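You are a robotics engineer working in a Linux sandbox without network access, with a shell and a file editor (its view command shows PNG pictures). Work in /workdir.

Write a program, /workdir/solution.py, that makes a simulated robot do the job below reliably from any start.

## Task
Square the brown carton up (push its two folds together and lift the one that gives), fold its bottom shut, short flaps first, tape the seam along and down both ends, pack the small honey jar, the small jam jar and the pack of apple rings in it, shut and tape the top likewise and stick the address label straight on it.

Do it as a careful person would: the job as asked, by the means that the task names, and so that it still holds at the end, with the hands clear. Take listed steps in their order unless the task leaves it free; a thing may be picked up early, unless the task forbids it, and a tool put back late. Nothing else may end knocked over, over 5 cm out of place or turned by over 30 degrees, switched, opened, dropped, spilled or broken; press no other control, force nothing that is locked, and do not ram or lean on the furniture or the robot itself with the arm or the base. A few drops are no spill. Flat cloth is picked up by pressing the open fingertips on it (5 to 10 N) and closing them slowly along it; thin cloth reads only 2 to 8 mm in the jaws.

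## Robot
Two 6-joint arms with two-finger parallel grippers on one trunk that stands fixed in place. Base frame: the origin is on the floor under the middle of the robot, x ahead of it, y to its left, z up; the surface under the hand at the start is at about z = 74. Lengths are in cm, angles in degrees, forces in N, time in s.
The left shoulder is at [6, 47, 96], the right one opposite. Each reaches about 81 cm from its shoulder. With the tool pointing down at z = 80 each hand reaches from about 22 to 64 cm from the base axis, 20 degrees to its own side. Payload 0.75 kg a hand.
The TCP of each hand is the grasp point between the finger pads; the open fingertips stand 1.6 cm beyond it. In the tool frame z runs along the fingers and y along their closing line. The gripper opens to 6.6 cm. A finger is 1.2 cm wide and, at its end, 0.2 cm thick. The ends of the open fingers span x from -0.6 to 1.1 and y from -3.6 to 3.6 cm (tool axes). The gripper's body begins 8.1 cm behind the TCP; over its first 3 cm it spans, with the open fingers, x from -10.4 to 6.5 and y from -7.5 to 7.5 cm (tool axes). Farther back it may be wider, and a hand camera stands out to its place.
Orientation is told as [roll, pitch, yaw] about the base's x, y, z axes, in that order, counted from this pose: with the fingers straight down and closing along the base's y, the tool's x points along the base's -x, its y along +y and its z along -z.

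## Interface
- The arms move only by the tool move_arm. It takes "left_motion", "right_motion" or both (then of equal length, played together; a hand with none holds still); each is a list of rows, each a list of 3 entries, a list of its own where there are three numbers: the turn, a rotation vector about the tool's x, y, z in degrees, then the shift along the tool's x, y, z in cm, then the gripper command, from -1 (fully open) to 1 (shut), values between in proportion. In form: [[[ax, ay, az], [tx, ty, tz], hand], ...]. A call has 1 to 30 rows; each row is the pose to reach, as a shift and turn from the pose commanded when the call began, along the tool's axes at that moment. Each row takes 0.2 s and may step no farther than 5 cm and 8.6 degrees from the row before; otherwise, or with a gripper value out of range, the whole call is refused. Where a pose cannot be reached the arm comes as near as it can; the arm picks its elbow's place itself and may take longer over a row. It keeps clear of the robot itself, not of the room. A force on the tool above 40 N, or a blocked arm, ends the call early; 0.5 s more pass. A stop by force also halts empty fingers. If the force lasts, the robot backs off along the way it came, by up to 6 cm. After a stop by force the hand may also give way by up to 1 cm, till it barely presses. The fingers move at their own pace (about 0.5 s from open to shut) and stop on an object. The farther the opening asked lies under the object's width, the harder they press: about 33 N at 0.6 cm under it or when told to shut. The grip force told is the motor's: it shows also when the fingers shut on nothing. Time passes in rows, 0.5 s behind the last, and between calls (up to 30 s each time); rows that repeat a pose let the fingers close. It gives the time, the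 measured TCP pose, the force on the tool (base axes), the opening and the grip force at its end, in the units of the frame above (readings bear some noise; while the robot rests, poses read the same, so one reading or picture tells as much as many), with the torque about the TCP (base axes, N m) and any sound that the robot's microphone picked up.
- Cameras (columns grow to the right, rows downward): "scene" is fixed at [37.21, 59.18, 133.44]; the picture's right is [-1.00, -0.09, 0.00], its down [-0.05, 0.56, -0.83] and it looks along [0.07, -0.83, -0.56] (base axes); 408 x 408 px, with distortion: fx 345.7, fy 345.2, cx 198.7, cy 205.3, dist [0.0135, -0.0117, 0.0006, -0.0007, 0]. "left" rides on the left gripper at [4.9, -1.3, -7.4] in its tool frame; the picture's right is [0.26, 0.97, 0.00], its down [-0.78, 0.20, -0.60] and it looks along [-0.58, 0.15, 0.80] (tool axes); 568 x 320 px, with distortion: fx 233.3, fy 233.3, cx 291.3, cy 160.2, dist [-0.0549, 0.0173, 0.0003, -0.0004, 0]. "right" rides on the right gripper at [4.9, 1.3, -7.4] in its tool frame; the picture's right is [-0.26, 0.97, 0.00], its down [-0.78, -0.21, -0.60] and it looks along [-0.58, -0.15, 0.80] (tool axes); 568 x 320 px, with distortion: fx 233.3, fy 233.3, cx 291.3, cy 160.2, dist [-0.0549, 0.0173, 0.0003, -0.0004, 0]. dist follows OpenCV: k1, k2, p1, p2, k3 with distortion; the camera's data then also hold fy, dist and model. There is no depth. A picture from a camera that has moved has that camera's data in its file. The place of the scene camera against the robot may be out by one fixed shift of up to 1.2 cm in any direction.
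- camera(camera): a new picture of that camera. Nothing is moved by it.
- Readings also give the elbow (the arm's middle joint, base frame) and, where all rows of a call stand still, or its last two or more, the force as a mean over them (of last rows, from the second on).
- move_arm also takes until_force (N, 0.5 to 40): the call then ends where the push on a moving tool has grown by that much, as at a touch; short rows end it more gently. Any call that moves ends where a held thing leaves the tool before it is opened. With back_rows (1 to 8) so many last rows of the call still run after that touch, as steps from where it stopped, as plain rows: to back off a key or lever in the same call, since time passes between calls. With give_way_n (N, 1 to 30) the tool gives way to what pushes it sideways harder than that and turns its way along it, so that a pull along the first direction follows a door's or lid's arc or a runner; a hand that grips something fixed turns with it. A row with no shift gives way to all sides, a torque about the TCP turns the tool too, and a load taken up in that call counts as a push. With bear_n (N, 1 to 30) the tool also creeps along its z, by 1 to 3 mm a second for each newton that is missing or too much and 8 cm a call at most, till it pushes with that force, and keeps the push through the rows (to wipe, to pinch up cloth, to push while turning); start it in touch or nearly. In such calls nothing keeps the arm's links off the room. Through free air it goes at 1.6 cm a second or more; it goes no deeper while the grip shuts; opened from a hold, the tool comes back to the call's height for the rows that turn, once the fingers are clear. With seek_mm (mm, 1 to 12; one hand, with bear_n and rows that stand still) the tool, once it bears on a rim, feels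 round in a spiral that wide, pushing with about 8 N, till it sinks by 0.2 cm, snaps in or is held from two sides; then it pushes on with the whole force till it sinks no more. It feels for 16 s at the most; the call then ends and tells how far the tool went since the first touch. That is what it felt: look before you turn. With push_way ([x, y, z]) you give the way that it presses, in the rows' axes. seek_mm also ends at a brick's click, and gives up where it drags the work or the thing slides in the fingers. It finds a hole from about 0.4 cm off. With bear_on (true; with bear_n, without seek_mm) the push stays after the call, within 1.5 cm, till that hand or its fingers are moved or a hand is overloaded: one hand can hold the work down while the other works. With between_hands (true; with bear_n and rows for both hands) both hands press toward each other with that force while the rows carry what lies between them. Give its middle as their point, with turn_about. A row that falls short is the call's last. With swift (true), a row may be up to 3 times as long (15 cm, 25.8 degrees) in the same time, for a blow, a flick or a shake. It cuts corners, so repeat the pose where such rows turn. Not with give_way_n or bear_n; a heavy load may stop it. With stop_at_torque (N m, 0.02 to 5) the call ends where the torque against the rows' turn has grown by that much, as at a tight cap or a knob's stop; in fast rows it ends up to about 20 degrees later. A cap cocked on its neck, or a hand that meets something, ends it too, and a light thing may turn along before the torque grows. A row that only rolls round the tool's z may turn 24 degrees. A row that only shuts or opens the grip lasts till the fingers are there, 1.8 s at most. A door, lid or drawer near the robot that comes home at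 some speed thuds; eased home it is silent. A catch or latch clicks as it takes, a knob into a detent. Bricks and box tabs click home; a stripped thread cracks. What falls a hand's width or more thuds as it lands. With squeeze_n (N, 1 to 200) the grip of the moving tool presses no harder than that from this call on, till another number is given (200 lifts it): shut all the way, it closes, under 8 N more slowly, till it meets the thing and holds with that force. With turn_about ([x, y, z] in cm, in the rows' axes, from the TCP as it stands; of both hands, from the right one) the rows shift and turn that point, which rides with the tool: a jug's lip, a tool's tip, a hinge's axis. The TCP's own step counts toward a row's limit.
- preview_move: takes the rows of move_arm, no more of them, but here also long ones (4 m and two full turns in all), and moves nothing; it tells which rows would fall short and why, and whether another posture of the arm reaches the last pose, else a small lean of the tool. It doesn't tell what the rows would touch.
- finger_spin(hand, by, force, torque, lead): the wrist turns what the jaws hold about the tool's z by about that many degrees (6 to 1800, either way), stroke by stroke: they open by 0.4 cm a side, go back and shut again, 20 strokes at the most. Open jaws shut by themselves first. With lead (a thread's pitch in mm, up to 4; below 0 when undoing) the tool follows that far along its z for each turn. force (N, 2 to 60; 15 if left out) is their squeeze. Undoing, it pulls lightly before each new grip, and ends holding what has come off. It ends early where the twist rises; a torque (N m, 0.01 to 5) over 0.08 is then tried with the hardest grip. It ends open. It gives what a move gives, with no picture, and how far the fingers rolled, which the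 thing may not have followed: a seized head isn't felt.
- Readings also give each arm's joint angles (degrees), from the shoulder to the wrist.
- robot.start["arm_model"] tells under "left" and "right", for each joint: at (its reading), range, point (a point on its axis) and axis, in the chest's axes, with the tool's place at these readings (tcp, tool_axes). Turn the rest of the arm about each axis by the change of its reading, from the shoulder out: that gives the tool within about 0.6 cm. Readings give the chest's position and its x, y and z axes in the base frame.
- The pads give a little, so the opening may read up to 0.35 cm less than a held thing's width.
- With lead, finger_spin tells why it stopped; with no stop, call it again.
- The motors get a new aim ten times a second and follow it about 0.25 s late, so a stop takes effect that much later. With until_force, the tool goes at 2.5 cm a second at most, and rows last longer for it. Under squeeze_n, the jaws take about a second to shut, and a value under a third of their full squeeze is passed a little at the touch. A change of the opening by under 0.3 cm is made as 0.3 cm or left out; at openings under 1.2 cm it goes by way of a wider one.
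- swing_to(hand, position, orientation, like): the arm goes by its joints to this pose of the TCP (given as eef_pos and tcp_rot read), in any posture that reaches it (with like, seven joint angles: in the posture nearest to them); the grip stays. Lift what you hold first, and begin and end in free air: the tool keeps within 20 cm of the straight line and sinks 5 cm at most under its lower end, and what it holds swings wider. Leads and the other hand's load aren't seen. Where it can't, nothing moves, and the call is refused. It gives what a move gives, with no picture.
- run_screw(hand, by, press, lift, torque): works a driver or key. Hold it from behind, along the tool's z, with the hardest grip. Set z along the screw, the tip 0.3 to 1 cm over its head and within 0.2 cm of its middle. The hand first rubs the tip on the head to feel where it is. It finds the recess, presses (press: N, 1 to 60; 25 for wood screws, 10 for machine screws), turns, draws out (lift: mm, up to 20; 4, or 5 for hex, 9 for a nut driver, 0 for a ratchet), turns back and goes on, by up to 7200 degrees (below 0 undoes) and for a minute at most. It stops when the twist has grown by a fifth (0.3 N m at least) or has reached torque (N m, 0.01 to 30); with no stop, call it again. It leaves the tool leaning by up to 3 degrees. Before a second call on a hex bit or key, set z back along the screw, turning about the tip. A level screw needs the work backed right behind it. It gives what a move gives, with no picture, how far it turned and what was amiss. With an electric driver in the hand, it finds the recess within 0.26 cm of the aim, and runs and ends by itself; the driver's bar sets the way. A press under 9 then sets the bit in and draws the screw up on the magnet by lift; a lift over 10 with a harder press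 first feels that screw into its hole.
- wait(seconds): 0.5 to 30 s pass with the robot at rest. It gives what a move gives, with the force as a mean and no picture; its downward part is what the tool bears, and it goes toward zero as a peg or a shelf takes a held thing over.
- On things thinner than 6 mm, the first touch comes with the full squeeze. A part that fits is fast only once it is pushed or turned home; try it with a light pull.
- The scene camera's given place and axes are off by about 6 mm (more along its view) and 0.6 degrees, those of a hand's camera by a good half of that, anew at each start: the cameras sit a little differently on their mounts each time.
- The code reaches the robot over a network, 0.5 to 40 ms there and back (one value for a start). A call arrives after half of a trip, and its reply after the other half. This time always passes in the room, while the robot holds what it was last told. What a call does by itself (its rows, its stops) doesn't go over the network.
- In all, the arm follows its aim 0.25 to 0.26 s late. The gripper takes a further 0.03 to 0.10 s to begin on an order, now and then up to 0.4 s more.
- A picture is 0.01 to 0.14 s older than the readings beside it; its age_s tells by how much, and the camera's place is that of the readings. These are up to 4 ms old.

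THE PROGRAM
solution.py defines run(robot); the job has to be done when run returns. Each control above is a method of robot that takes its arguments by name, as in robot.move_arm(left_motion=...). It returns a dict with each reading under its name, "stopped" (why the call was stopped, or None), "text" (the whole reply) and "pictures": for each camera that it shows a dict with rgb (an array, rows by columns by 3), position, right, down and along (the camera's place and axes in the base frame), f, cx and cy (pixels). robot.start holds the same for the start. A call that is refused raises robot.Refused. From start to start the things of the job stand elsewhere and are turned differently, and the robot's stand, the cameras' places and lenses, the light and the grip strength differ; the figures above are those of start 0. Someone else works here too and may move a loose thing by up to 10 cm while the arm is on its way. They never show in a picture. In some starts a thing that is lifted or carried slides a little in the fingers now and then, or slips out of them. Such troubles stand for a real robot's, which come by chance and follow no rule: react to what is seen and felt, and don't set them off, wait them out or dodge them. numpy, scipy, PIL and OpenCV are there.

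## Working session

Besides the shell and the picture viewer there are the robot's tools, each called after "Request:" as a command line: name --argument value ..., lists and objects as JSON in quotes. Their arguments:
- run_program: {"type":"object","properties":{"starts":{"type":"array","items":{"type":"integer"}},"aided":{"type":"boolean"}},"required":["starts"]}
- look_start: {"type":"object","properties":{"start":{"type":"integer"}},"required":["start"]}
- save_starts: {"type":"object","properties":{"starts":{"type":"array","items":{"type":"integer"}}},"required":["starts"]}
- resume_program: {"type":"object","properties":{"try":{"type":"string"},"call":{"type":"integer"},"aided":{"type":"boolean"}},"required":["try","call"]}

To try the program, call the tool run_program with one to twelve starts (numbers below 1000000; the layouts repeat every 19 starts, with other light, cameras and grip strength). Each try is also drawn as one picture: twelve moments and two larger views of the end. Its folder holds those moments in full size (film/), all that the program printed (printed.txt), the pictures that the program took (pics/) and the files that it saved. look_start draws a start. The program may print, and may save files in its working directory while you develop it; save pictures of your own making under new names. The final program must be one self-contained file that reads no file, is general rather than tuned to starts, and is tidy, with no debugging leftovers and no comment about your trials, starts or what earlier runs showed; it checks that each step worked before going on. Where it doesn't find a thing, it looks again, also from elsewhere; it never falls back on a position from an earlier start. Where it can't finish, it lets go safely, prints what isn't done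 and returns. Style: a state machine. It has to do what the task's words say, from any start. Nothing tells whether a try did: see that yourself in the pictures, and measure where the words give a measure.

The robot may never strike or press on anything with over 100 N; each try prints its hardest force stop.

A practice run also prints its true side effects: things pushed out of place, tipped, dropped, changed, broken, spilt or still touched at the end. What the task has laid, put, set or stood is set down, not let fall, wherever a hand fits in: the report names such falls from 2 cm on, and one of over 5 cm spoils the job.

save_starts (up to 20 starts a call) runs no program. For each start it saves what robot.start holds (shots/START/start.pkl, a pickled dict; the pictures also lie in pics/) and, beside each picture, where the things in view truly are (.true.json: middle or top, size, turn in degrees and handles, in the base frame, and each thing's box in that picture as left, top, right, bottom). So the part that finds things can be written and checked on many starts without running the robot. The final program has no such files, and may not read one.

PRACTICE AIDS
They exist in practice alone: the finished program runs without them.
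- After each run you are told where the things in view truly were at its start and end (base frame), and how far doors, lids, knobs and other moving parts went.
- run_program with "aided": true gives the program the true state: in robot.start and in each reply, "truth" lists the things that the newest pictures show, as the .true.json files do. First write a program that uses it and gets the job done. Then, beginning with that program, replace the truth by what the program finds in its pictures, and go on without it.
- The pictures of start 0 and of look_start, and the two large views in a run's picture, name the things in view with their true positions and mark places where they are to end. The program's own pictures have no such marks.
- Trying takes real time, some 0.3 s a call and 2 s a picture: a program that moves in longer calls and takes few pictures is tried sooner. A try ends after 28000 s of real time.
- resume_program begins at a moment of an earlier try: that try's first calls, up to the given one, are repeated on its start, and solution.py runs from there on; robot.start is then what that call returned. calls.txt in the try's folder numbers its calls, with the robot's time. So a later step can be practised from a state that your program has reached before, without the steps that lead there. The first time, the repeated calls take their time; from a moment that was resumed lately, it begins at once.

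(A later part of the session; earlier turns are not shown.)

```bash
cd /workdir; cat dev/src/e_poses.py dev/src/f_bench.py
```

```text
# ---------------------------------------------------------------- hand poses, in the carton's frame

HALF_OPEN = 4.0


def leaning(lean, toward, camera):
    """Fingers down, then leaned to point toward a direction, with the hand's camera on a given side."""
    return aim(-Z * cos(lean) + toward * sin(lean), camera)


def flank(point, R, back, side=1):
    """The tool pose in which the fingers' narrow edge touches a point some way back from their tips."""
    return pose(point - R @ vec(side * (0.6 + 0.34 * back), 0, TIP - back), R)


def slid(corner, slide):
    """How far the carton has been let slide to the right by the time that it is open by an angle."""
    return slide * ramp(corner, 15, 90)


def fold_stop(corner, lean, slide):
    """The left hand as a stop for the fold that stays on the table."""
    lean = np.interp(corner, [15, 90], [lean, 48])
    R = leaning(lean, X, -X)
    return flank(vec(slid(corner, slide) - 16.8, 0, 0.15 + 1.2 * sin(lean)), R, 0, -1)


def fold_lift(corner, slide):
    """The right hand on the fold that rises."""
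    fold = vec(slid(corner, slide) + 2.8 + 14 * cos(corner) + CARD * sin(corner), 0, 0.2 + 14.45 * sin(corner))
    R = leaning(np.interp(corner, [8, 30, 85], [26, 20, -25]), -X, X)
    return flank(fold, R, np.interp(corner, [5, 30], [0, 1.6]), -1)


def flap_edge(hinge, out, angle):
    """The outer corner of a flap's free edge; out is the direction in which its wall faces."""
    return hinge + FLAP * (Z * cos(angle) - out * sin(angle)) + CARD * (out * cos(angle) + Z * sin(angle))


def short_hook(end, angle):
    """The shut right hand hooked over the short flap at an end (1 or -1)."""
    out, lean = X * end, np.interp(angle, [30, 100], [50, 0])
    slope = max(lean + 17, angle)
    point = flap_edge(out * 10 - Z * 0.38, out, angle) + 2.2 * (out * sin(slope) - Z * cos(slope)) + 0.2 * (out * cos(angle) + Z * sin(angle))
    return tip(point, leaning(lean, out, -Y))


def shorts_hold(height, u=-5.0):
    """The open right hand with a fingertip on each short flap."""
    R = leaning(18, -X, -Y)
    return tip(vec(u, -2.8, height) - 3.4 * R[:, 1] * np.sign(R[2, 1]), R)


def long_ramp(side, angle):
    """A shut hand lying across the long flap of a side (1 or -1) like a ramp that wedges it inward."""
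    ahead = unit(vec(side, -side, 0))
    R = leaning(90 - np.interp(angle, [42, 58, 80], [0, 16, 32]), ahead, -Z - ahead)
    return flank(flap_edge(vec(-7.7, 7, 0) if side > 0 else vec(3.5, -7, 0), Y * side, angle), R, 2.2)


def longs_hold(angle):
    """The left hand with a fingertip on each long flap, and its opening."""
    M = tip(vec(-6, 0, 5.1 * cos(angle) + CARD * sin(angle)), aim(X - 1.3 * Z, -Z))
    return M, min(2 * (7 - 5.1 * sin(angle) + CARD * cos(angle)) - 0.4, OPEN)


def side_hold(height, w=5.5):
    """The shut left hand on the top, beside the tape gun's track."""
    return tip(vec(-2, w, height), aim(unit(X - Y) - Z, -Z))


def corner_grip(end, pitch, away=0.0):
    """A half open hand astride an upright edge, in the frame of the point that the carton is turned about."""
    inward = end * unit(Y - X)
    return tip(end * vec(8.58, -5.58, 0) - inward * away, aim(inward * cos(pitch) - Z * sin(pitch), Z))


NOSE = vec(14.2, -5.1, 0)  # the gun's roller, in the frame of the gun's middle
GUN_GRIP = tip(vec(-4.4, -1.72, -0.9), aim(-Z, X))
GUN_POINTS = np.vstack([apply(pose((0, 0, -2.9)), part.points[::3]) for part in GUN.parts])


HANGING = vec(55, 0, 0, 0, 0)


def gun_in_hand(seat):
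    """The gun's pose in the tool frame, from the angle by which it has swung down between the fingertips,
    how far it has slid along and across its handle, and its two small turns."""
    hang, along, across, roll, turn = seat
    return about(vec(0, 0, 1.2), -Y, hang) @ inverse(GUN_GRIP) @ twist(vec(along, 0, across, roll, 0, turn))


def gun_at(u, z, tilt):
    """The gun with its roller over the seam; with no tilt it hangs straight down."""
    R = np.column_stack([-Z, X, -Y]) @ rz(tilt)
    return pose(vec(u, 0, z) - R @ NOSE, R)


def grasp(top, yaw, lean, depth):
    """A hand that takes a thing from above, with its fingertips some way below the thing's top."""
    return pose(top, rz(yaw)) @ tip(-depth * Z, ry(lean) @ DOWN)


# For each of the goods: its height, its width in the jaws, the squeeze that it takes, and where it goes in the
# carton: u, w and yaw, the lean of the hand that holds it, and the tilt that keeps that hand off the flaps.
Good = collections.namedtuple("Good", "height width squeeze u w yaw lean tilt")
PACKING = {HONEY.name: Good(6.8, 4.7, 15, -4.6, 3.8, 0, -4, 11),
           JAM.name: Good(6.8, 4.7, 15, -3.7, -1.9, 8, 12, 10.5),
           PACK.name: Good(7.0, 4.5, 8, 3.9, 1.1, -7, 0, -8)}


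def packed_grasp(good):
    """The right hand as it stands a thing on the carton's floor."""
    foot = pose((good.u, good.w, 2.4 * abs(sin(good.tilt)) - 9.05), rz(good.yaw + 90) @ rx(good.tilt))
    return foot @ grasp(good.height * Z, 0, good.lean, 2.2)


# The stages of a stroke with the tape gun: the roller's u and z, the gun's tilt, and the push along u and z.
TO_WALL = [(15, 3, -40, 0, 0), (13, -3, -62, 0, 0)]
ON_WALL = [(11.5, -3, -62, 0, 0), (11.5, -3, -62, -6, 0)]
UP_WALL = [(11.5, -2, -68, -5, 4), (11.5, 0.5, -68, -5, 4)]
ONTO_TOP = [(10.3, 2.2, -45, -5, 1), (9.3, 1.7, -25, -4, -4), (7, 1.5, -10, -3, -7), (2, 1.5, -10, -3, -9)]
ALONG_TOP = [(-4, 1.5, 0, -2, -8), (-9.3, 1.5, 25, -1, -7)]
DOWN_WALL = [(-10.8, 1.4, 45, 0, -6), (-11.4, 0.7, 60, 4, -5), (-11.5, 0, 69, 7, -2), (-11.5, -4.3, 69, 7, -1)]
CUT = [(-10.35 - max(1.15, 2.3 * cos(tilt) - 1.3 * sin(tilt)), -4.6, tilt, 4, -2) for tilt in (55, 45, 35, 25)]
AWAY = [(-15, -5, 20, 0, 0), (-16, 8, 0, 0, 0)]

LABEL_SPOT = pose((0, 3.3, CARD))  # in the label's own frame, x runs from its free end to its far end


def label_pinch(side):
    """The left hand with one finger over and one under the free end of the label."""
    return tip(vec(-3.3, 0, 0), aim(X * cos(20) - Z * sin(20), side * Y))


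def label_press(x, lean):
    """The right hand with its fingertips side by side on the label."""
    return tip(vec(x, 0, 0.6 * sin(lean)), leaning(lean, -X, X))
# ---------------------------------------------------------------- getting about and finding things

TABLE_TOP = (pose((40, 0, TABLE - 10)), vec(60, 100, 10), 0)
FURNITURE = [(pose((-10, 0, 60)), vec(25, 70, 23.5), 0),  # the robot's base
             (pose((70, -12, TABLE), ry(22)) @ pose((10, 0, 15)), vec(10, 36, 20), 0)]  # the placard behind the work
WORK_ZONE = vec(40, -16, 82)


def supported(support, least=25):
    """Whether enough of an outline was found where the model puts it."""
    found, open_view = np.sum(support, axis=0)
    return found >= least and found >= 0.55 * open_view


class Bench:
    """The robot together with what it knows of the things on the table."""

    def __init__(self, robot):
        self.rig = Rig(robot)
        self.arms = self.rig.arms
        self.eyes = Eyes(self.rig)
        self.perches = {}
        self.places = {}  # of the things, by name
        self.flat = None  # the carton's place as long as it lies
        self.box = None  # and once it stands
        self.bottom_shut = False

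    # ------------------------------------------------------------ room to move

    def solids(self, without=()):
        return FURNITURE + [solid for thing in THINGS if thing.name in self.places and thing not in without
                            for solid in thing.solids(self.places[thing.name])]

    def standing(self, place):
        return standing_carton(place, self.bottom_shut)

    def carton_solids(self):
        if self.box is not None:
            return [carton_solid(self.standing(self.box))]
        return [] if self.flat is None else [carton_solid(lying_carton(self.flat))]

    def room(self, hand, poses, solids, gap=OPEN):
        """The least room that a hand has at some poses; six degrees of reach count as a centimetre."""
        slack = min(self.arms[hand].slack(M) for M in poses) / 6
        return slack if slack < -1 else min(slack, clearance(np.vstack([apply(M, hand_points(gap)) for M in poses]), solids))

    def travel(self, hand, way):
        other = self.arms[HANDS[hand == "left"]]
        M, joints, _ = other.chain(other.q)
        fore = pose((joints[2] + joints[3]) / 2, aim(joints[3] - joints[2], Z + X))
        body = [(M @ pose((-3, 0, -14)), vec(10, 7.5, 6.5), 1), (M @ pose((0, 0, -3)), vec(2, 4, 4.6), 1), (fore, vec(0, 0, 15), 5)]
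        self.rig.travel(hand, way, [TABLE_TOP] + self.solids() + self.carton_solids() + body)

    def open_air(self, hand, M, floor=93):
        """Whether a pose is easy to take and well above everything on the table."""
        arm = self.arms[hand]
        q, points = arm.solve(M), apply(M, hand_points())
        return arm.margin(q) > 8 and q[4] > 20 and points[:, 2].min() > floor and 16 < points[:, 0].min() and points[:, 0].max() < 60

    def choose_perches(self, scene):
        """For each idle hand a pose from which it sees the work without hiding it from the scene camera."""
        zone = cv2.convexHull(scene.project(grid([26, 56], [-38, 0], [TABLE, 91]))[0].astype(np.float32))
        for hand, ys in (("left", (36, 44, 52)), ("right", (-28, -34))):
            arm, options = self.arms[hand], []
            for offset in grid([-20, -10, 0, 10], ys, [22, 30, 38, 46]):
                for roll in heading(offset) + vec(40, 90, 140):
                    M = self.eyes.viewpoint(hand, WORK_ZONE, offset, roll)
                    if self.open_air(hand, M, 98):
                        q = arm.solve(M)
                        pixels = scene.project(np.vstack([arm.body(q), np.linspace(arm.shoulder, arm.chain(q)[1][2], 12)]))[0]
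                        inside = vec(*(cv2.pointPolygonTest(zone, (float(u), float(v)), True) for u, v in pixels))
                        options.append((np.maximum(inside + 12, 0).mean() + np.linalg.norm(offset) / 20 + abs(q[[3, 5]]).sum() / 300, M))
            self.perches[hand] = min(options, key=lambda option: option[0])[1]

    def perched(self, hand):
        return np.all(vec(*distance(self.arms[hand].tool, self.perches[hand])) < (5, 12))

    def park(self, *hands):
        for hand in hands:
            if not self.perched(hand):
                self.travel(hand, [self.perches[hand]])
            if self.arms[hand].jaws != OPEN:
                self.rig.go(hand, jaws=OPEN, hold=1)

    # ------------------------------------------------------------ looking

    def look(self):
        """Pictures from the scene camera and from each hand that rests on its perch."""
        return [self.eyes.take(eye) for eye in ["scene"] + [hand for hand in HANDS if self.perched(hand)]]

    def views(self, hand, target, count, reach=(34, 44), seed=0):
        """Pictures of a target from postures that differ as much as they can."""
        arm, chance, options = self.arms[hand], np.random.default_rng(seed), []
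        floor = 93 if self.box is None else 102
        for _ in range(900):
            offset = rz(chance.uniform(0, 360)) @ ry(chance.uniform(0, 45)) @ Z * chance.uniform(*reach)
            M = self.eyes.viewpoint(hand, target, offset, chance.uniform(0, 360))
            if self.open_air(hand, M, floor):
                options.append((M, arm.solve(M) * (2, 1, 1, 1, 1.5, 0.4)))
        chosen = options[:1]
        while 0 < len(chosen) < count:
            chosen.append(max(options, key=lambda option: min(np.linalg.norm(option[1] - q) for _, q in chosen)))
        pictures = []
        for M, _ in sorted(chosen, key=lambda option: option[1][5]):
            self.travel(hand, [M])
            pictures.append(self.eyes.take(hand))
        return pictures

    def find_flat(self, pictures):
        """The place of the flat carton, or None."""
        options = [fit(CARTON, lying_carton, place, (3, 3, 8), pictures, reaches=(22, 14, 9, 6, 4, 3))
                   for place in search(CARTON, lying_carton, ((30, 66), (-40, 10)), range(-150, -29, 10), pictures)]
        place, _, support = max(options, key=lambda option: option[2][:, 0].sum())
        return place if supported(support, 50) else None

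    def find_carton(self, model, guess, spread, others=()):
        """The carton's place near a guess, or else anywhere around it; others are further shapes that it may have."""
        pictures = self.look()
        place, _, support = fit(CARTON, model, guess, spread, pictures)
        if support[:, 0].sum() < 0.7 * support[:, 1].sum():
            options = [(place, None, support)]
            for shape in [guess[3:], *others]:
                starts = search(CARTON, lambda p: model(np.r_[p, shape]), [(middle - 15, middle + 15) for middle in guess[:2]],
                                guess[2] + np.arange(-45, 46, 15), pictures, 2)
                options += [fit(CARTON, model, np.r_[start, shape], spread, pictures) for start in starts]
            place, _, support = max(options, key=lambda option: option[2][:, 0].sum())
        if not supported(support):
            raise Trouble("the carton is not found")
        return place

    def find_lying(self):
        """Renew the place of the lying carton and return its frame."""
        self.flat = self.find_carton(lying_carton, self.flat, (2, 2, 5, 10), [[2], [45], [90]])
        return planar(*self.flat[:3])

    def find_standing(self):
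        """Renew the place of the standing carton and return the frame of its rim."""
        guess = np.r_[self.box[:3], RIM_ON_BOTTOM if self.bottom_shut else RIM_ON_FLAPS, self.box[4:]]
        self.box = self.find_carton(self.standing, guess, (2, 2, 5, 0.15, 3, 10, 10, 10, 10))
        return planar(*self.box[:4])

    def unhidden(self, pictures, place):
        """Those pictures in which the carton does not stand in the way to a place."""
        target = vec(*place[:2], TABLE + 5)
        return [picture for picture in pictures
                if not self.carton_solids() or clearance(np.linspace(target, picture.pose[:3, 3], 40), self.carton_solids()) > 1.5]

    def refine(self, thing, place, pictures, spread=(1.5, 1.5, 10, 0.4), reaches=(9, 6, 4, 3, 3)):
        """The thing's place near the given one, how well the pictures show it there, and their support."""
        pictures = self.unhidden(pictures, place) or pictures
        place, _, support = fit(thing.parts, thing.model, place, spread, pictures, reaches=reaches)
        alike = np.mean([likeness(picture, thing.parts, thing.model(place), np.zeros((1, 3))) for picture in pictures])
        return place, max(alike, 0) * support[:, 0].sum(), support

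    def find_things(self, things, hand):
        """Look for things where they were last or where such things stand, then all over the table."""
        missing = list(things)
        for attempt in range(3):
            known = [self.places[thing.name][:2] for thing in missing if thing.name in self.places]
            target = np.mean(known or np.transpose(missing[0].zone), axis=0)
            pictures = [self.eyes.take("scene")] + self.views(hand, vec(*target, 78), 4, (32 + 4 * attempt, 40 + 4 * attempt), attempt)
            for thing in list(missing):
                zone = [(middle - 15, middle + 15) for middle in self.places[thing.name][:2]] if thing.name in self.places else thing.zone
                starts = search(thing.parts, thing.model, WHOLE_TABLE if attempt == 2 else zone, thing.yaws, pictures)
                place, quality, _ = max((self.refine(thing, np.r_[start, thing.foot], pictures) for start in starts), key=lambda option: option[1])
                if quality > thing.quality:
                    self.places[thing.name] = place
                    missing.remove(thing)
            self.park(hand)
            if not missing:
                return
        raise Trouble("not found: " + ", ".join(thing.name for thing in missing))

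    def close_look(self, thing, hand):
        """Renew a thing's place from the hand that hovers over it. Returns by how much that moves it."""
        before = self.places[thing.name]
        pictures = [self.eyes.take("scene"), self.eyes.take(hand)]
        place, _, support = self.refine(thing, before, pictures, (1, 1, 5, 0.1), (14, 9, 6, 4, 3))
        if not supported(support[-1:], 12):
            self.find_things([thing], hand)
            raise Trouble(f"the {thing.name} had to be looked for anew")
        self.places[thing.name] = place
        return planar(*place) @ inverse(planar(*before))

    def miss(self, hand):
        """Where a hand's fingertips are, from where they were sent."""
        arm = self.arms[hand]
        return apply(arm.tool, Z * TIP) - apply(arm.goal, Z * TIP)

    def grip(self, hand, squeeze, low, high):
        """Shut a hand on something whose width lies between low and high."""
        self.rig.go(hand, jaws=0, hold=6, squeeze_n=squeeze)
        self.check_grip(hand, low, high)

    def check_grip(self, hand, low, high):
        if not low <= self.arms[hand].gap <= high:
            raise Trouble(f"the {hand} hand reads {self.arms[hand].gap} cm, not {low} to {high}")
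```

```bash
cd /workdir; sed -n 1,290p dev/src/g_job.py
```

```text
# ---------------------------------------------------------------- the job

FLAT_EDGE = np.vstack([grid(np.linspace(-17, 17, 18), [-12, 12], [0.5]), grid([-17, 17], np.linspace(-12, 12, 13), [0.5])])


class Job(Bench):
    """The state machine. Each state is a method that returns the name of the next one."""

    def __init__(self, robot):
        super().__init__(robot)
        self.visits = collections.Counter()
        self.gun_held = gun_in_hand(HANGING)
        self.packed = []

    def run(self):
        state = "survey"
        while state != "done":
            state = self.step(state)

    def step(self, state):
        self.visits[state] += 1
        return getattr(self, state)()

    # ------------------------------------------------------------ taking stock

    def survey(self):
        """Learn from views of the flat carton what the arms and cameras are off by."""
        self.choose_perches(self.eyes.take("scene"))
        self.park(*HANDS)
        pictures = self.look()
        place = next((place for place in (self.find_flat([picture]) for picture in pictures) if place is not None), None)
        if place is None:
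            raise Trouble("the carton is not found")
        for hand in HANDS:
            pictures += self.views(hand, vec(*place[:2], TABLE), 8)
            self.park(hand)
        pictures.append(self.eyes.take("scene"))
        place, support = self.eyes.calibrate(CARTON, lying_carton, place, pictures)
        if not supported(support) or not supported(support[-1:]):
            raise Trouble("the views of the carton do not agree")
        self.flat = np.r_[place, 2]
        return "take_stock"

    def take_stock(self):
        self.find_things([GUN], "right")
        self.find_things([FEEDER, BOARD, *GOODS], "left")
        return "align"

    # ------------------------------------------------------------ squaring the carton up

    def squaring_choices(self, C):
        """For the carton lying at C: the room for the right hand, then the best lean of the left one and the best slide."""
        solids = self.solids()
        yield self.room("right", [C @ fold_lift(2, 0), backed(shifted(C @ fold_lift(2, 0), C[:3, 0]), 4)], solids, HALF_OPEN), 0
        room, lean = max((min(self.room("left", [C @ fold_stop(2, lean, 0), shifted(C @ fold_stop(2, lean, 0), -0.7 * C[:3, 0])], solids, HALF_OPEN), 2)
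                          - abs(lean - 20) / 40, lean) for lean in (15, 20, 25))
        yield room, lean
        overbent = apply(C, carton_points(lying_carton((0, 0, 0, 135))))
        yield max((min(self.room("left", [C @ fold_stop(corner, lean, slide) for corner in (30, 45, 65, 85)], solids, HALF_OPEN),
                       self.room("right", [C @ fold_lift(corner, slide) for corner in (15, 30, 135)], solids, HALF_OPEN),
                       clearance(overbent + slide * C[:3, 0], solids), self.flap_pinch(C @ pose((slide - 7, 0, 0)))[0], 2) - abs(slide - 8) / 99,
                   slide) for slide in (4, 8, 12))

    def flap_pinch(self, T):
        """The room and the pose for taking the uppermost bottom flap of the tube that lies at T."""
        options = [T @ tip(vec(0, -6.7, 14.5), rz(turn) @ aim(Y, X)) for turn in (0, 15, 30)]
        return max(((min(self.room("right", [M, backed(M, 7)], self.solids(), 5.3), 2), M) for M in options), key=lambda option: option[0])

    def align(self):
        """Slide the flat carton to where both hands have room at its folds."""
        C = self.find_lying()
        here, solids = self.flat[:3], self.solids()
        now = min(clearance(apply(C, FLAT_EDGE), solids), 0.8)

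        def rooms(place):
            yield apply(planar(*place), grid([-19], [-2, 2], [0]))[:, 0].min() - TABLE_EDGE + 1
            yield 2.5 + min(clearance(apply(planar(*(here + (place - here) * s)), FLAT_EDGE), solids) - now for s in (1, 0.7, 0.35)) * 5
            yield from (room for room, _ in self.squaring_choices(planar(*place)))

        places = [here] + list(grid(np.arange(36, 55, 1.5), np.arange(-32, -4, 1.5), range(-120, -29, 6)))
        target, _ = best_of(places, lambda place: 0.02 * np.linalg.norm((place - here) * (1, 1, 0.3)) + 0.7 * (place is not here), rooms, 2)
        if target is here or self.flat[3] > 12 or self.visits["align"] > 4:
            return "square"
        contact = apply(C, (2, 0, 2 * CARD))
        ahead, D = unit((contact - self.arms["right"].shoulder) * (1, 1, 0)), planar(*target) @ inverse(C)
        options = [tip(contact + 0.6 * sin(lean) * Z, leaning(lean, ahead, -ahead)) for lean in (0, 12, 24)]
        M = max(options, key=lambda M: min(self.room("right", [M, D @ M], solids), 2))
        way = [planar(*(here + (target - here) * s)) @ inverse(C) @ M for s in np.linspace(0, 1, 5)]
        pull = way[-1][:3, 3] - M[:3, 3]
        self.travel("right", [backed(M, 9)] + way)
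        self.rig.go("right", backed(M, 1.5))
        self.rig.go("right", M, -14 * Z, step=0.5)
        self.rig.go("right", way, -14 * Z + 5 * pull / max(np.linalg.norm(pull), 3), step=1, turn=3, hold=1)
        self.rig.go("right", [backed(way[-1], 1), backed(way[-1], 9)], 0)
        self.flat = np.r_[target, 2]
        self.park("right")
        return "align"

    def square(self):
        """Push the folds together, lift the right one and bend the tube over so far that it springs back square."""
        C = self.find_lying()
        start, u = self.flat[3], C[:3, 0]
        if start > 82:
            return "stand_up"
        _, lean, slide = (choice for _, choice in self.squaring_choices(C))
        start = start if start > 8 else 2
        C = C @ pose((-slid(start, slide), 0, 0))
        stop, lift = (lambda corner: C @ fold_stop(corner, lean, slide)), (lambda corner: C @ fold_lift(corner, slide))
        ready = {"left": shifted(stop(start), -0.9 * u), "right": shifted(lift(start), 1.2 * u)}
        self.travel("left", [backed(ready["left"], 12), ready["left"], stop(85)])
        self.travel("right", [backed(ready["right"], 12), ready["right"], lift(45), lift(140)])
        self.rig.move({hand: (shifted(backed(M, 0.5), Z), 0, HALF_OPEN) for hand, M in ready.items()})
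        self.rig.move({hand: (M, -2 * Z, None) for hand, M in ready.items()}, step=0.5, hold=1)
        self.rig.move({"left": (shifted(stop(start), 0.3 * u), 4 * u - 2 * Z, None), "right": (lift(start), -5 * u - Z, None)}, step=0.4, hold=1)
        corners = [start] + [corner for corner in (5, 8, 12, 17, 24, 32, 45, 60, 75, 85) if corner > start + 2]
        pushes = np.interp(corners, [8, 17, 24, 32, 45, 75], [19 + 2 * self.visits["square"], 15, 11, 8, 6, 4])
        self.rig.move({"left": (None, pushes[0] * u / 2 - 2 * Z, None), "right": (None, -pushes[0] * u, None)}, hold=1)
        C = shifted(C, u * np.clip(self.miss("right") @ u, -2, 1))
        for part in (slice(0, 4), slice(4, -3), slice(-3, None)):
            stages = list(zip(corners, pushes))[part]
            if stages:
                self.rig.move({"left": ([shifted(stop(corner), 0.3 * u) for corner, _ in stages], [push * u / 2 - 3 * Z for _, push in stages], None),
                               "right": ([lift(corner) for corner, _ in stages], [-push * u - 5 * Z * ramp(corner, 30, 85) for corner, push in stages], None)},
                              step=0.4, hold=1)
                if abs(self.miss("right") @ u) > 2.5:
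                    raise Trouble("the carton does not open")
        self.rig.go("right", lift(95), -3 * u - 8 * Z, step=0.5)
        self.rig.go("left", [backed(stop(85), 3), shifted(backed(stop(85), 4), 12 * Z), shifted(backed(stop(85), 8), 22 * Z)], 0)
        self.rig.go("right", [lift(corner) for corner in (105, 120, 135, 143)], -2 * u - 8 * Z, step=0.5, hold=3)
        self.rig.go("right", [shifted(lift(corner), u + Z) for corner in (135, 120, 105, 90)] + [backed(lift(85), 12)], 0, step=1.5)
        self.flat = np.r_[self.flat[:2] + u[:2] * (slide - slid(start, slide)), self.flat[2], 88]
        self.park(*HANDS)
        return "square"

    def work_spot(self, rim):
        """Where the carton, with its rim at this height, is best folded and taped: x, y and yaw."""
        emptied = GOODS if rim == RIM_ON_BOTTOM else ()
        solids, beside_gun = self.solids(emptied), self.solids((GUN, *emptied))
        guns = [gun_at(*stage[:3]) for stage in TO_WALL[1:] + UP_WALL[1:] + DOWN_WALL[-1:] + CUT[-1:] + AWAY]
        outline = carton_points(standing_carton((0, 0, 0, 0, 90, 0, 0, 0, 0), rim == RIM_ON_BOTTOM))

        def rooms(place):
            F = planar(*place, rim)
            yield clearance(apply(F, outline), self.solids()) - 1
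            yield self.room("right", [F @ G @ inverse(self.gun_held) for G in guns], beside_gun, 2.3)
            yield clearance(np.vstack([apply(F @ G, GUN_POINTS) for G in guns]), beside_gun)
            yield self.room("left", [F @ M for M in (long_ramp(1, 0), long_ramp(1, 82), longs_hold(45)[0], longs_hold(90)[0], side_hold(0.6))], solids)
            yield self.room("right", [F @ M for M in (short_hook(1, 0), short_hook(-1, 0), short_hook(-1, 104), long_ramp(-1, 0), long_ramp(-1, 82))], solids)
            if rim == RIM_ON_FLAPS:
                yield min(self.room(hand, [F @ pose((0, 0, -6)) @ corner_grip(end, 47, away) for away in (0, 4)], solids, 5)
                          for hand, end in zip(HANDS, (-1, 1)))

        places = grid(np.arange(36, 45), np.arange(-26, -7), range(-66, -33, 4))
        return best_of(places, lambda place: 0.03 * np.linalg.norm((place - (39, -17, -50)) * (1, 1, 0.3)), rooms, 2)

    def stand_up(self):
        """Take the tube by a bottom flap and stand it bottom up."""
        C, corner = planar(*self.flat[:3]), self.flat[3]
        _, M = self.flap_pinch(C @ pose((14 * cos(corner) - 7, 0, 14 * sin(corner) - 14)))
        middle = C @ pose((7 * cos(corner) - 7, 0, CARD + 7 * sin(corner)))
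        spot, _ = self.work_spot(RIM_ON_FLAPS)
        held = inverse(middle) @ M
        lifted = [shifted(M, 5 * Z), shifted(about(M[:3, 3], C[:3, 0], -20) @ M, 13 * Z)]
        down = planar(*spot, TABLE + 11.9) @ pose(R=rx(-90)) @ held
        self.travel("right", [backed(M, 7.5), M] + lifted + self.arms["right"].glide_way(lifted[-1], shifted(down, 7 * Z)))
        self.rig.go("right", M, jaws=5.3, step=1.5)
        self.grip("right", 200, 0.05, 0.8)
        self.rig.go("right", lifted, step=1.5, turn=4)
        self.rig.glide("right", shifted(down, 7 * Z))
        self.rig.go("right", shifted(down, 2 * Z))
        self.rig.go("right", down, step=0.5)
        self.box = np.r_[spot, RIM_ON_FLAPS, 180 - corner, np.zeros(4)]
        self.rig.go("right", jaws=4.5, hold=2)
        self.rig.go("right", shifted(down, 9 * Z))
        self.park("right")
        return "fold_shorts"

    # ------------------------------------------------------------ shutting one side

    def fold_shorts(self):
        """Hook each short flap and bend it well over."""
        angles = np.linspace(0, 104, 18)
        for end in (1, -1):
            F = self.find_standing()
            way = [F @ short_hook(end, angle) for angle in angles]
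            self.travel("right", [shifted(way[0], 6 * Z)] + way[::6])
            self.rig.go("right", shifted(way[0], Z), jaws=0, hold=1)
            self.rig.go("right", way[0], -7 * Z, step=0.5)
            self.rig.go("right", way, [-Z * np.interp(angle, [10, 40], [7, 3]) - 2 * end * cos(angle) * F[:3, 0] for angle in angles], step=0.5)
            self.rig.wait(3)
            self.rig.go("right", shifted(way[-1], 13 * Z), 0)
            self.box[7 - end] = 55
            self.park("right")
        return "fold_longs"

    def fold_longs(self):
        """Hold both short flaps down and wedge the long ones over them."""
        F = self.find_standing()
        self.travel("right", [F @ shorts_hold(12), F @ shorts_hold(0)])
        self.rig.go("right", F @ shorts_hold(5))
        self.rig.go("right", F @ shorts_hold(-0.1, -4.6), -5 * Z, step=0.5)
        for hand, side in zip(HANDS, (1, -1)):
            angles = np.linspace(0, 82, 21)
            way = [F @ long_ramp(side, angle) for angle in angles]
            back = -way[0][:3, 2]
            self.travel(hand, [shifted(way[0], 4 * back + 6 * Z)] + way[::5])
            self.rig.go(hand, shifted(way[0], 1.2 * Z), jaws=0, hold=1)
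            self.rig.go(hand, way[0], -8 * Z, step=0.5)
            self.rig.go(hand, way, [-Z * np.interp(angle, [30, 70], [11, 6]) - 2 * side * cos(angle) * F[:3, 1] for angle in angles], step=0.5)
            if hand == "left":
                self.rig.go("right", [F @ shorts_hold(10, -3), F @ shorts_hold(14, 4)], 0)
            self.rig.wait(4)
            self.rig.go(hand, [shifted(way[i], 1.5 * Z) for i in (16, 12, 8)] + [shifted(way[8], 7 * back + 7 * Z)], 0, step=1.5)
            self.box[[6, 8, 6 - side]] = 80, 80, 45
            self.park(*HANDS)
            F = self.find_standing()
        return "press_shut"

    def press_shut(self):
        """Press both long flaps flat with the left hand, which stays on them."""
        F = planar(*self.box[:4])
        angles = (45, 55, 65, 75, 90)
        way, openings = zip(*((F @ M, opening) for M, opening in map(longs_hold, angles)))
        self.travel("left", [shifted(way[0], 8 * Z), way[-1], F @ side_hold(0.6)])
        self.rig.go("left", shifted(way[0], 1.5 * Z))
        self.rig.go("left", way[0], -8 * Z, step=0.5)
        self.rig.go("left", way, [-Z * np.interp(angle, [45, 90], [9, 19]) for angle in angles], openings, step=0.4, hold=1)
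        self.box[5:] = 90
        self.find_standing()
        return "take_gun"

    def grip_gun(self):
        """Grip the lying gun by its handle, close to the roll."""
        arm = self.arms["right"]

        def grip_pose():
            q = arm.solve(planar(*self.places[GUN.name]) @ pose(2.9 * Z) @ GUN_GRIP, None if self.perched("right") else arm.q)
            return arm.forward(np.r_[q[:5], np.clip(q[5] - arm.offset[5], -171, 171) + arm.offset[5]])

        self.park("right")
        M = grip_pose()
        self.travel("right", [backed(M, 10), M])
        self.close_look(GUN, "right")
        M = grip_pose()
        self.rig.go("right", [backed(M, 6), M], jaws=4.6, step=1.5)
        self.grip("right", 15, 1.7, 2.9)
        return M

    def take_gun(self):
        """Lift the gun; it swings down between the fingertips until its handle rests against the hand."""
        M = self.gun_grip = self.grip_gun()
        ahead = M[:3, 0]
        top = shifted(M, 25 * Z + 6 * ahead)
        self.rig.go("right", [shifted(M, 13 * Z + 4 * ahead), top], 3 * Z, step=1)
        self.rig.go("right", about(top[:3, 3], np.cross(Z, ahead), -25) @ top)
        self.grip("right", 200, 1.7, 2.9)
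        self.rig.glide("right", planar(*self.box[:4]) @ gun_at(17, 8, 0) @ inverse(self.gun_held))
        self.check_grip("right", 1.7, 2.9)
        return "tape"

    def see_gun(self):
        """Renew how the gun sits in the hand."""
        pictures, M = [self.eyes.take("scene"), self.eyes.take("right")], self.arms["right"].tool
        seat, _, support = fit(GUN.parts, lambda seat: [M @ gun_in_hand(seat) @ pose(-2.9 * Z)] * len(GUN.parts), HANGING,
                               (8, 1.5, 0.3, 1, 1.5), pictures, reaches=(40, 25, 16, 10, 8, 6))
        if not supported(support[-1:]):
            raise Trouble("the tape gun does not hang as it should")
        self.gun_held = gun_in_hand(seat)

    def roll(self, stages, step=0.5, **options):
        """Take the gun through some stages of its stroke."""
        F, poses, loads = planar(*self.box[:4]), [], []
        for u, z, tilt, along, up in stages:
            G = F @ gun_at(u, z, tilt)
            M, push = G @ inverse(self.gun_held), F[:3, :3] @ (along, 0, up)
            torque = np.cross(apply(G, NOSE) - M[:3, 3], push) + np.cross(apply(G, 2 * X) - M[:3, 3], 3 * Z)
            poses.append(M)
            loads.append(np.r_[push + 3 * Z, torque / 100])
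        self.rig.go("right", poses, loads, step=step, turn=4, **options)

    def tape(self):
        """Run the tape up the far end, along the seam and down the near end, and cut it."""
        F = planar(*self.box[:4])

        def roller():
            return apply(inverse(F) @ self.arms["right"].tool @ self.gun_held, NOSE)

        self.rig.heard.clear()
        self.roll(TO_WALL[:1], 1.5)
        self.see_gun()
```

```bash
cd /workdir; sed -n 290,540p dev/src/g_job.py
```

```text
        self.see_gun()
        self.roll(TO_WALL, 1.5)
        self.roll(ON_WALL, 0.4, hold=3)
        wall = roller()[0]
        self.roll(UP_WALL)
        for z in (1.3, 2, 2.7, 3.4):
            self.roll([(11.3, z, -65, -5, 4)])
            if roller()[0] < wall - 0.9:
                break
        self.roll(ONTO_TOP)
        self.rig.go("left", shifted(self.arms["left"].goal, 4 * Z), 0, step=1)
        self.rig.go("left", [F @ side_hold(4), F @ side_hold(1.2)], jaws=0)
        self.rig.go("left", F @ side_hold(0.6), -12 * Z, step=0.5)
        self.roll(ALONG_TOP)
        self.roll(DOWN_WALL)
        self.roll(CUT)
        self.roll(AWAY, 1.5)
        self.rig.go("left", [F @ side_hold(3), backed(F @ side_hold(3), 12)], 0)
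        self.park("left")
        self.roll([(-10, 10, 0, 0, 0), (18, 10, 0, 0, 0)], 2.5)
        return "return_gun"

    def return_gun(self):
        """Set the gun's nose down and lay the gun back where it lay."""
        M, angles = self.gun_grip, np.arange(56, -1, -8)
        way = [shifted(M, M[:3, 0] * (19.7 - 19.7 * cos(angle) + 2.9 * sin(angle)) + Z * (19.7 * sin(angle) + 2.9 * cos(angle) - 2.9)) for angle in angles]
        self.rig.glide("right", shifted(way[0], 6 * Z), force=3 * Z)
        self.rig.go("right", way, [Z * angle / 20 for angle in angles], step=1)
        self.rig.go("right", jaws=4.6, hold=2)
        self.rig.go("right", backed(M, 10))
        self.park("right")
        self.find_standing()
        return "label" if self.bottom_shut else "turn_over"

    # ------------------------------------------------------------ turning the carton over

    def turn_over(self):
        """Take the carton by two opposite edges and roll it half a turn about that diagonal."""
        start = planar(*self.box[:4]) @ pose(-6 * Z)
        self.spot, _ = self.work_spot(RIM_ON_BOTTOM)
        solids, ends = self.solids(), dict(zip(HANDS, (-1, 1)))

        def carton(x, y, yaw, z, roll):
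            return pose((x, y, z), rz(yaw) @ from_rotvec(unit(X - Y) * roll))

        def rooms(place):
            B = carton(*place, TABLE + 6.1, 180)
            yield clearance(apply(B, grid([-10.4, 0, 10.4], [-7.4, 0, 7.4], [0, 6])), solids) - 1
            yield min(self.room(hand, [B @ corner_grip(end, -47, away) for away in (0, 4)], solids, 5) for hand, end in ends.items())

        landing, _ = best_of(grid(np.arange(36, 45), np.arange(-26, -7), range(-60, -19, 5)),
                             lambda place: 0.03 * np.linalg.norm((place - (*self.spot[:2], -35)) * (1, 1, 0.3)), rooms, 2)

        def carry(stages, **options):
            self.rig.move({hand: ([B @ corner_grip(end, pitch) for B, pitch in stages], [-12 * end * B[:3, :3] @ unit((10.35, -7.35, 0)) for B, _ in stages], None)
                           for hand, end in ends.items()}, **options)

        aloft = [(carton(39, -15, -45, 98, roll), 0) for roll in range(0, 181, 30)]
        for hand, end in ends.items():
            self.travel(hand, [shifted(start @ corner_grip(end, 47, 4), 10 * Z), start @ corner_grip(end, 47)] + [B @ corner_grip(end, 0) for B, _ in aloft[::3]])
        self.rig.move({hand: (start @ corner_grip(end, 47, 4), 0, 5) for hand, end in ends.items()})
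        self.rig.move({hand: (start @ corner_grip(end, 47), 0, 5) for hand, end in ends.items()}, step=1)
        carry([(start, 47)], hold=1)
        carry([(shifted(start, 5 * Z), 40), aloft[0]], step=1.5, turn=5)
        carry(aloft)
        down = carton(*landing, TABLE + 6.1, 180)
        carry([(shifted(down, 7 * Z), -40), (shifted(down, 2 * Z), -47)], step=1.5, turn=5)
        carry([(shifted(down, -0.5 * Z), -47)], step=0.5)
        self.bottom_shut = True
        self.box = np.r_[landing - (0, 0, 90), RIM_ON_BOTTOM, 90, np.zeros(4)]
        self.rig.move({hand: (None, 0, None) for hand in HANDS})
        self.rig.move({hand: ([down @ corner_grip(end, -47, 4), shifted(down @ corner_grip(end, -47, 5), 14 * Z)], 0, None) for hand, end in ends.items()})
        self.park(*HANDS)
        return "turn_round"

    def turn_round(self):
        """Take the upright carton by a long flap and bring it to the spot where it is packed and shut."""
        self.find_standing()
        here = self.box[:3]
        if np.all(abs(here - self.spot) < (1.5, 1.5, 5)):
            return "choose_good"
        held = tip(vec(0, -7.175 + 4 * sin(self.box[7]), 4), aim(-Z, X))
        way = [planar(*(here + (self.spot - here) * s), self.box[3]) @ held for s in np.linspace(0, 1, 5)]
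        self.travel("right", [backed(way[0], 9)] + way)
        self.rig.go("right", way[0], jaws=5.3)
        self.grip("right", 200, 0.05, 0.8)
        self.rig.go("right", [shifted(M, 0.3 * Z) for M in way] + way[-1:], step=1.5, turn=4)
        self.box[:3] = self.spot
        self.rig.go("right", jaws=4.3, hold=2)
        self.rig.go("right", backed(way[-1], 9))
        self.park("right")
        return "turn_round"

    # ------------------------------------------------------------ packing

    def best_grasp(self, hand, thing, place, lean, solids):
        """The best pose in which a hand takes a thing that stands at a place, and the room that it leaves."""
        top, outward = vec(*place[:2], place[3] + PACKING[thing.name].height), heading(place[:2] - self.arms[hand].shoulder[:2])

        def taking(yaw):
            return grasp(top, yaw, lean, 3 if hand == "left" else 2.2)

        yaw, room = best_of(place[2] + vec(0, 180) if thing is PACK else range(-180, 180, 15), lambda yaw: abs(wrap(yaw - outward)) / 900,
                            lambda yaw: [self.room(hand, [taking(yaw), backed(taking(yaw), 4)], solids)], 1.5)
        return taking(yaw), room

    def around(self, thing):
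        return self.solids([thing]) + self.carton_solids()

    def next_good(self):
        return next(thing for thing in GOODS if thing.name not in self.packed)

    def choose_good(self):
        if len(self.packed) == len(GOODS):
            return "fold_shorts"
        thing = self.next_good()
        _, room = self.best_grasp("right", thing, self.places[thing.name], PACKING[thing.name].lean, self.around(thing))
        return "put_in" if room > 0.6 else "hand_over"

    def pick(self, hand, thing, M, onward):
        """Grip one of the goods in a pose that is corrected from close by."""
        good = PACKING[thing.name]
        self.travel(hand, [backed(M, 9), M] + onward)
        M = self.close_look(thing, hand) @ M
        self.rig.go(hand, [backed(M, 5), M], step=1.5)
        self.grip(hand, good.squeeze, good.width - 0.8, good.width + 0.6)
        return M

    def relay(self, thing):
        """How the left hand best moves a thing into the right hand's reach: the spot, both poses, and the room left."""
        good, board = PACKING[thing.name], inverse(planar(*self.places[BOARD.name]))
        solids, beside_board = self.around(thing), self.solids([thing, BOARD]) + self.carton_solids()
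        picks = {lean: self.best_grasp("left", thing, self.places[thing.name], lean, solids) for lean in (0, -12, 12, -24, 24)}
        outline = np.vstack([part.points[::4] for part in thing.parts])
        spots = []
        for place in grid(np.arange(29.5, 48, 1.5), np.arange(-14, 12, 1.5), range(-90, 90, 20) if thing is PACK else [0]):
            beyond = (abs(apply(board @ planar(*place), outline)[:, :2]) - (5, 10)).max(1)
            if beyond.max() < -0.3 or beyond.min() > 0.8:
                spots.append(np.r_[place, thing.foot if beyond.max() < 0 else TABLE])

        def placing(spot):
            return max(((lean, *self.best_grasp("left", thing, spot, lean, solids)) for lean in picks if picks[lean][1] > 0),
                       key=lambda option: min(option[2], picks[option[0]][1]) - abs(option[0]) / 100, default=(0, None, -9))

        def rooms(spot):
            points = apply(planar(*spot), outline)
            yield min(points[:, 0].min() - TABLE_EDGE + 1.5, clearance(points, beside_board))
            yield self.best_grasp("right", thing, spot, good.lean, solids)[1] - 0.1
            lean, _, room = placing(spot)
            yield min(room, picks[lean][1])

        spot, room = best_of(spots, lambda spot: np.hypot(spot[0] - 34, spot[1]) / 40, rooms, 1.3)
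        lean, N, _ = placing(spot)
        return spot, picks[lean][0], N, room

    def hand_over(self):
        """Bring the next of the goods, with the left hand, to where the right hand reaches it."""
        thing = self.next_good()
        good = PACKING[thing.name]
        spot, M, N, room = self.relay(thing)
        if room < 0.3:
            raise Trouble(f"there is no room to hand the {thing.name} over")
        M = self.pick("left", thing, M, self.arms["left"].glide_way(shifted(M, 9 * Z), shifted(N, 9 * Z)) + [N])
        self.rig.go("left", shifted(M, 9 * Z), 1.5 * Z)
        self.rig.glide("left", shifted(N, 9 * Z))
        self.rig.go("left", shifted(N, 1.5 * Z))
        self.rig.go("left", shifted(N, -0.3 * Z), 0, step=0.5)
        self.check_grip("left", good.width - 0.8, good.width + 0.6)
        self.places[thing.name] = spot
        self.rig.go("left", jaws=OPEN, hold=3, squeeze_n=200)
        self.rig.go("left", backed(N, 9))
        self.park("left")
        return "choose_good"

    def put_in(self):
        """Stand the next of the goods in the carton with the right hand."""
        thing = self.next_good()
        good, F, arm = PACKING[thing.name], self.find_standing(), self.arms["right"]
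        M, _ = self.best_grasp("right", thing, self.places[thing.name], good.lean, self.around(thing))
        inside = F @ packed_grasp(good)
        above = F @ grasp(vec(good.u / 2, good.w / 2, 9.5 + good.height), good.yaw + 90, good.lean, 2.2)

        def lifted(M):
            return [about(M[:3, 3] + height * Z, np.cross(M[:3, 3] - arm.shoulder, Z), tilt) @ shifted(M, height * Z) for height, tilt in ((6, 0), (19, 18))]

        M = self.pick("right", thing, M, lifted(M) + arm.glide_way(lifted(M)[-1], above) + [inside])
        self.rig.go("right", lifted(M), 1.5 * Z)
        self.rig.glide("right", above)
        self.rig.go("right", [blend(shifted(above, -12 * Z), shifted(inside, 6 * Z), 0.7), shifted(inside, 2 * Z)], step=1.5)
        self.rig.go("right", shifted(inside, -0.3 * Z), 0, step=0.5)
        self.check_grip("right", good.width - 0.8, good.width + 0.6)
        self.packed.append(thing.name)
        del self.places[thing.name]
        self.rig.go("right", jaws=arm.gap + 1.2, hold=3, squeeze_n=200)
        self.rig.go("right", [backed(inside, 4), backed(inside, 15)], step=1.5)
        self.park("right")
        return "choose_good"

    def label(self):
        """Pinch the label's free end, draw it off the feeder, lay it on the top and rub it down."""
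        target = self.find_standing() @ LABEL_SPOT
        self.find_things([FEEDER], "left")
        L = planar(*self.places[FEEDER.name]) @ pose(7.5 * Z, rz(90))
        pinch = label_pinch(1)
        M, N = L @ pinch, target @ pinch
        back = -L[:3, 0]
        self.travel("left", [shifted(M, 5 * back + 2 * Z), M, shifted(N, 8 * Z), N])
        self.rig.go("left", shifted(M, 4 * back), jaws=3, hold=1)
        self.rig.go("left", M, step=0.7, hold=1)
        self.shot()
        self.grip("left", 200, 0, 0.3)
        self.shot()
        self.rig.go("left", shifted(M, 4 * back + Z), step=0.5)
        self.shot()
        self.rig.go("left", shifted(M, 9 * back + 2 * Z), step=0.5)
        self.shot()
        self.rig.go("left", shifted(M, 9 * back + 12 * Z))
        self.rig.glide("left", shifted(N, 9 * Z))
        self.shot()
        for height in (6, 4, 2.5, 1.2):
            self.rig.go("left", shifted(N, height * Z + target[:3, 0] * (8.1 - np.sqrt(8.1 ** 2 - min(height, 3.5) ** 2))), step=0.5)
            self.shot()
        self.rig.go("left", shifted(N, 0.3 * Z), step=0.5)
        self.shot()
        self.travel("right", [target @ shifted(label_press(1, 10), 5 * Z), target @ label_press(-4, 10)])
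        self.rig.go("right", target @ shifted(label_press(1, 10), Z), jaws=3, hold=1)
        self.rig.go("right", target @ label_press(1, 10), -6 * Z, step=0.5, hold=1)
        self.rig.go("right", target @ label_press(4, 10), step=0.5)
        self.shot()
        self.rig.go("left", jaws=1.5, hold=2)
        self.shot()
        self.rig.go("left", shifted(N, 0.3 * Z - 4 * target[:3, 0]), step=0.5)
        self.shot()
        self.rig.go("left", shifted(N, 8 * Z - 9 * target[:3, 0]))
        self.park("left")
        self.rig.go("right", target @ label_press(-4.4, 10), step=0.5)
        self.rig.go("right", target @ shifted(label_press(-4, 10), 8 * Z), 0)
        self.park("right")
        self.shot()
        return "done"

    def shot(self):
        for eye in ("scene", *HANDS):
            self.eyes.take(eye)


def run(robot):
    Job(robot).run()
```

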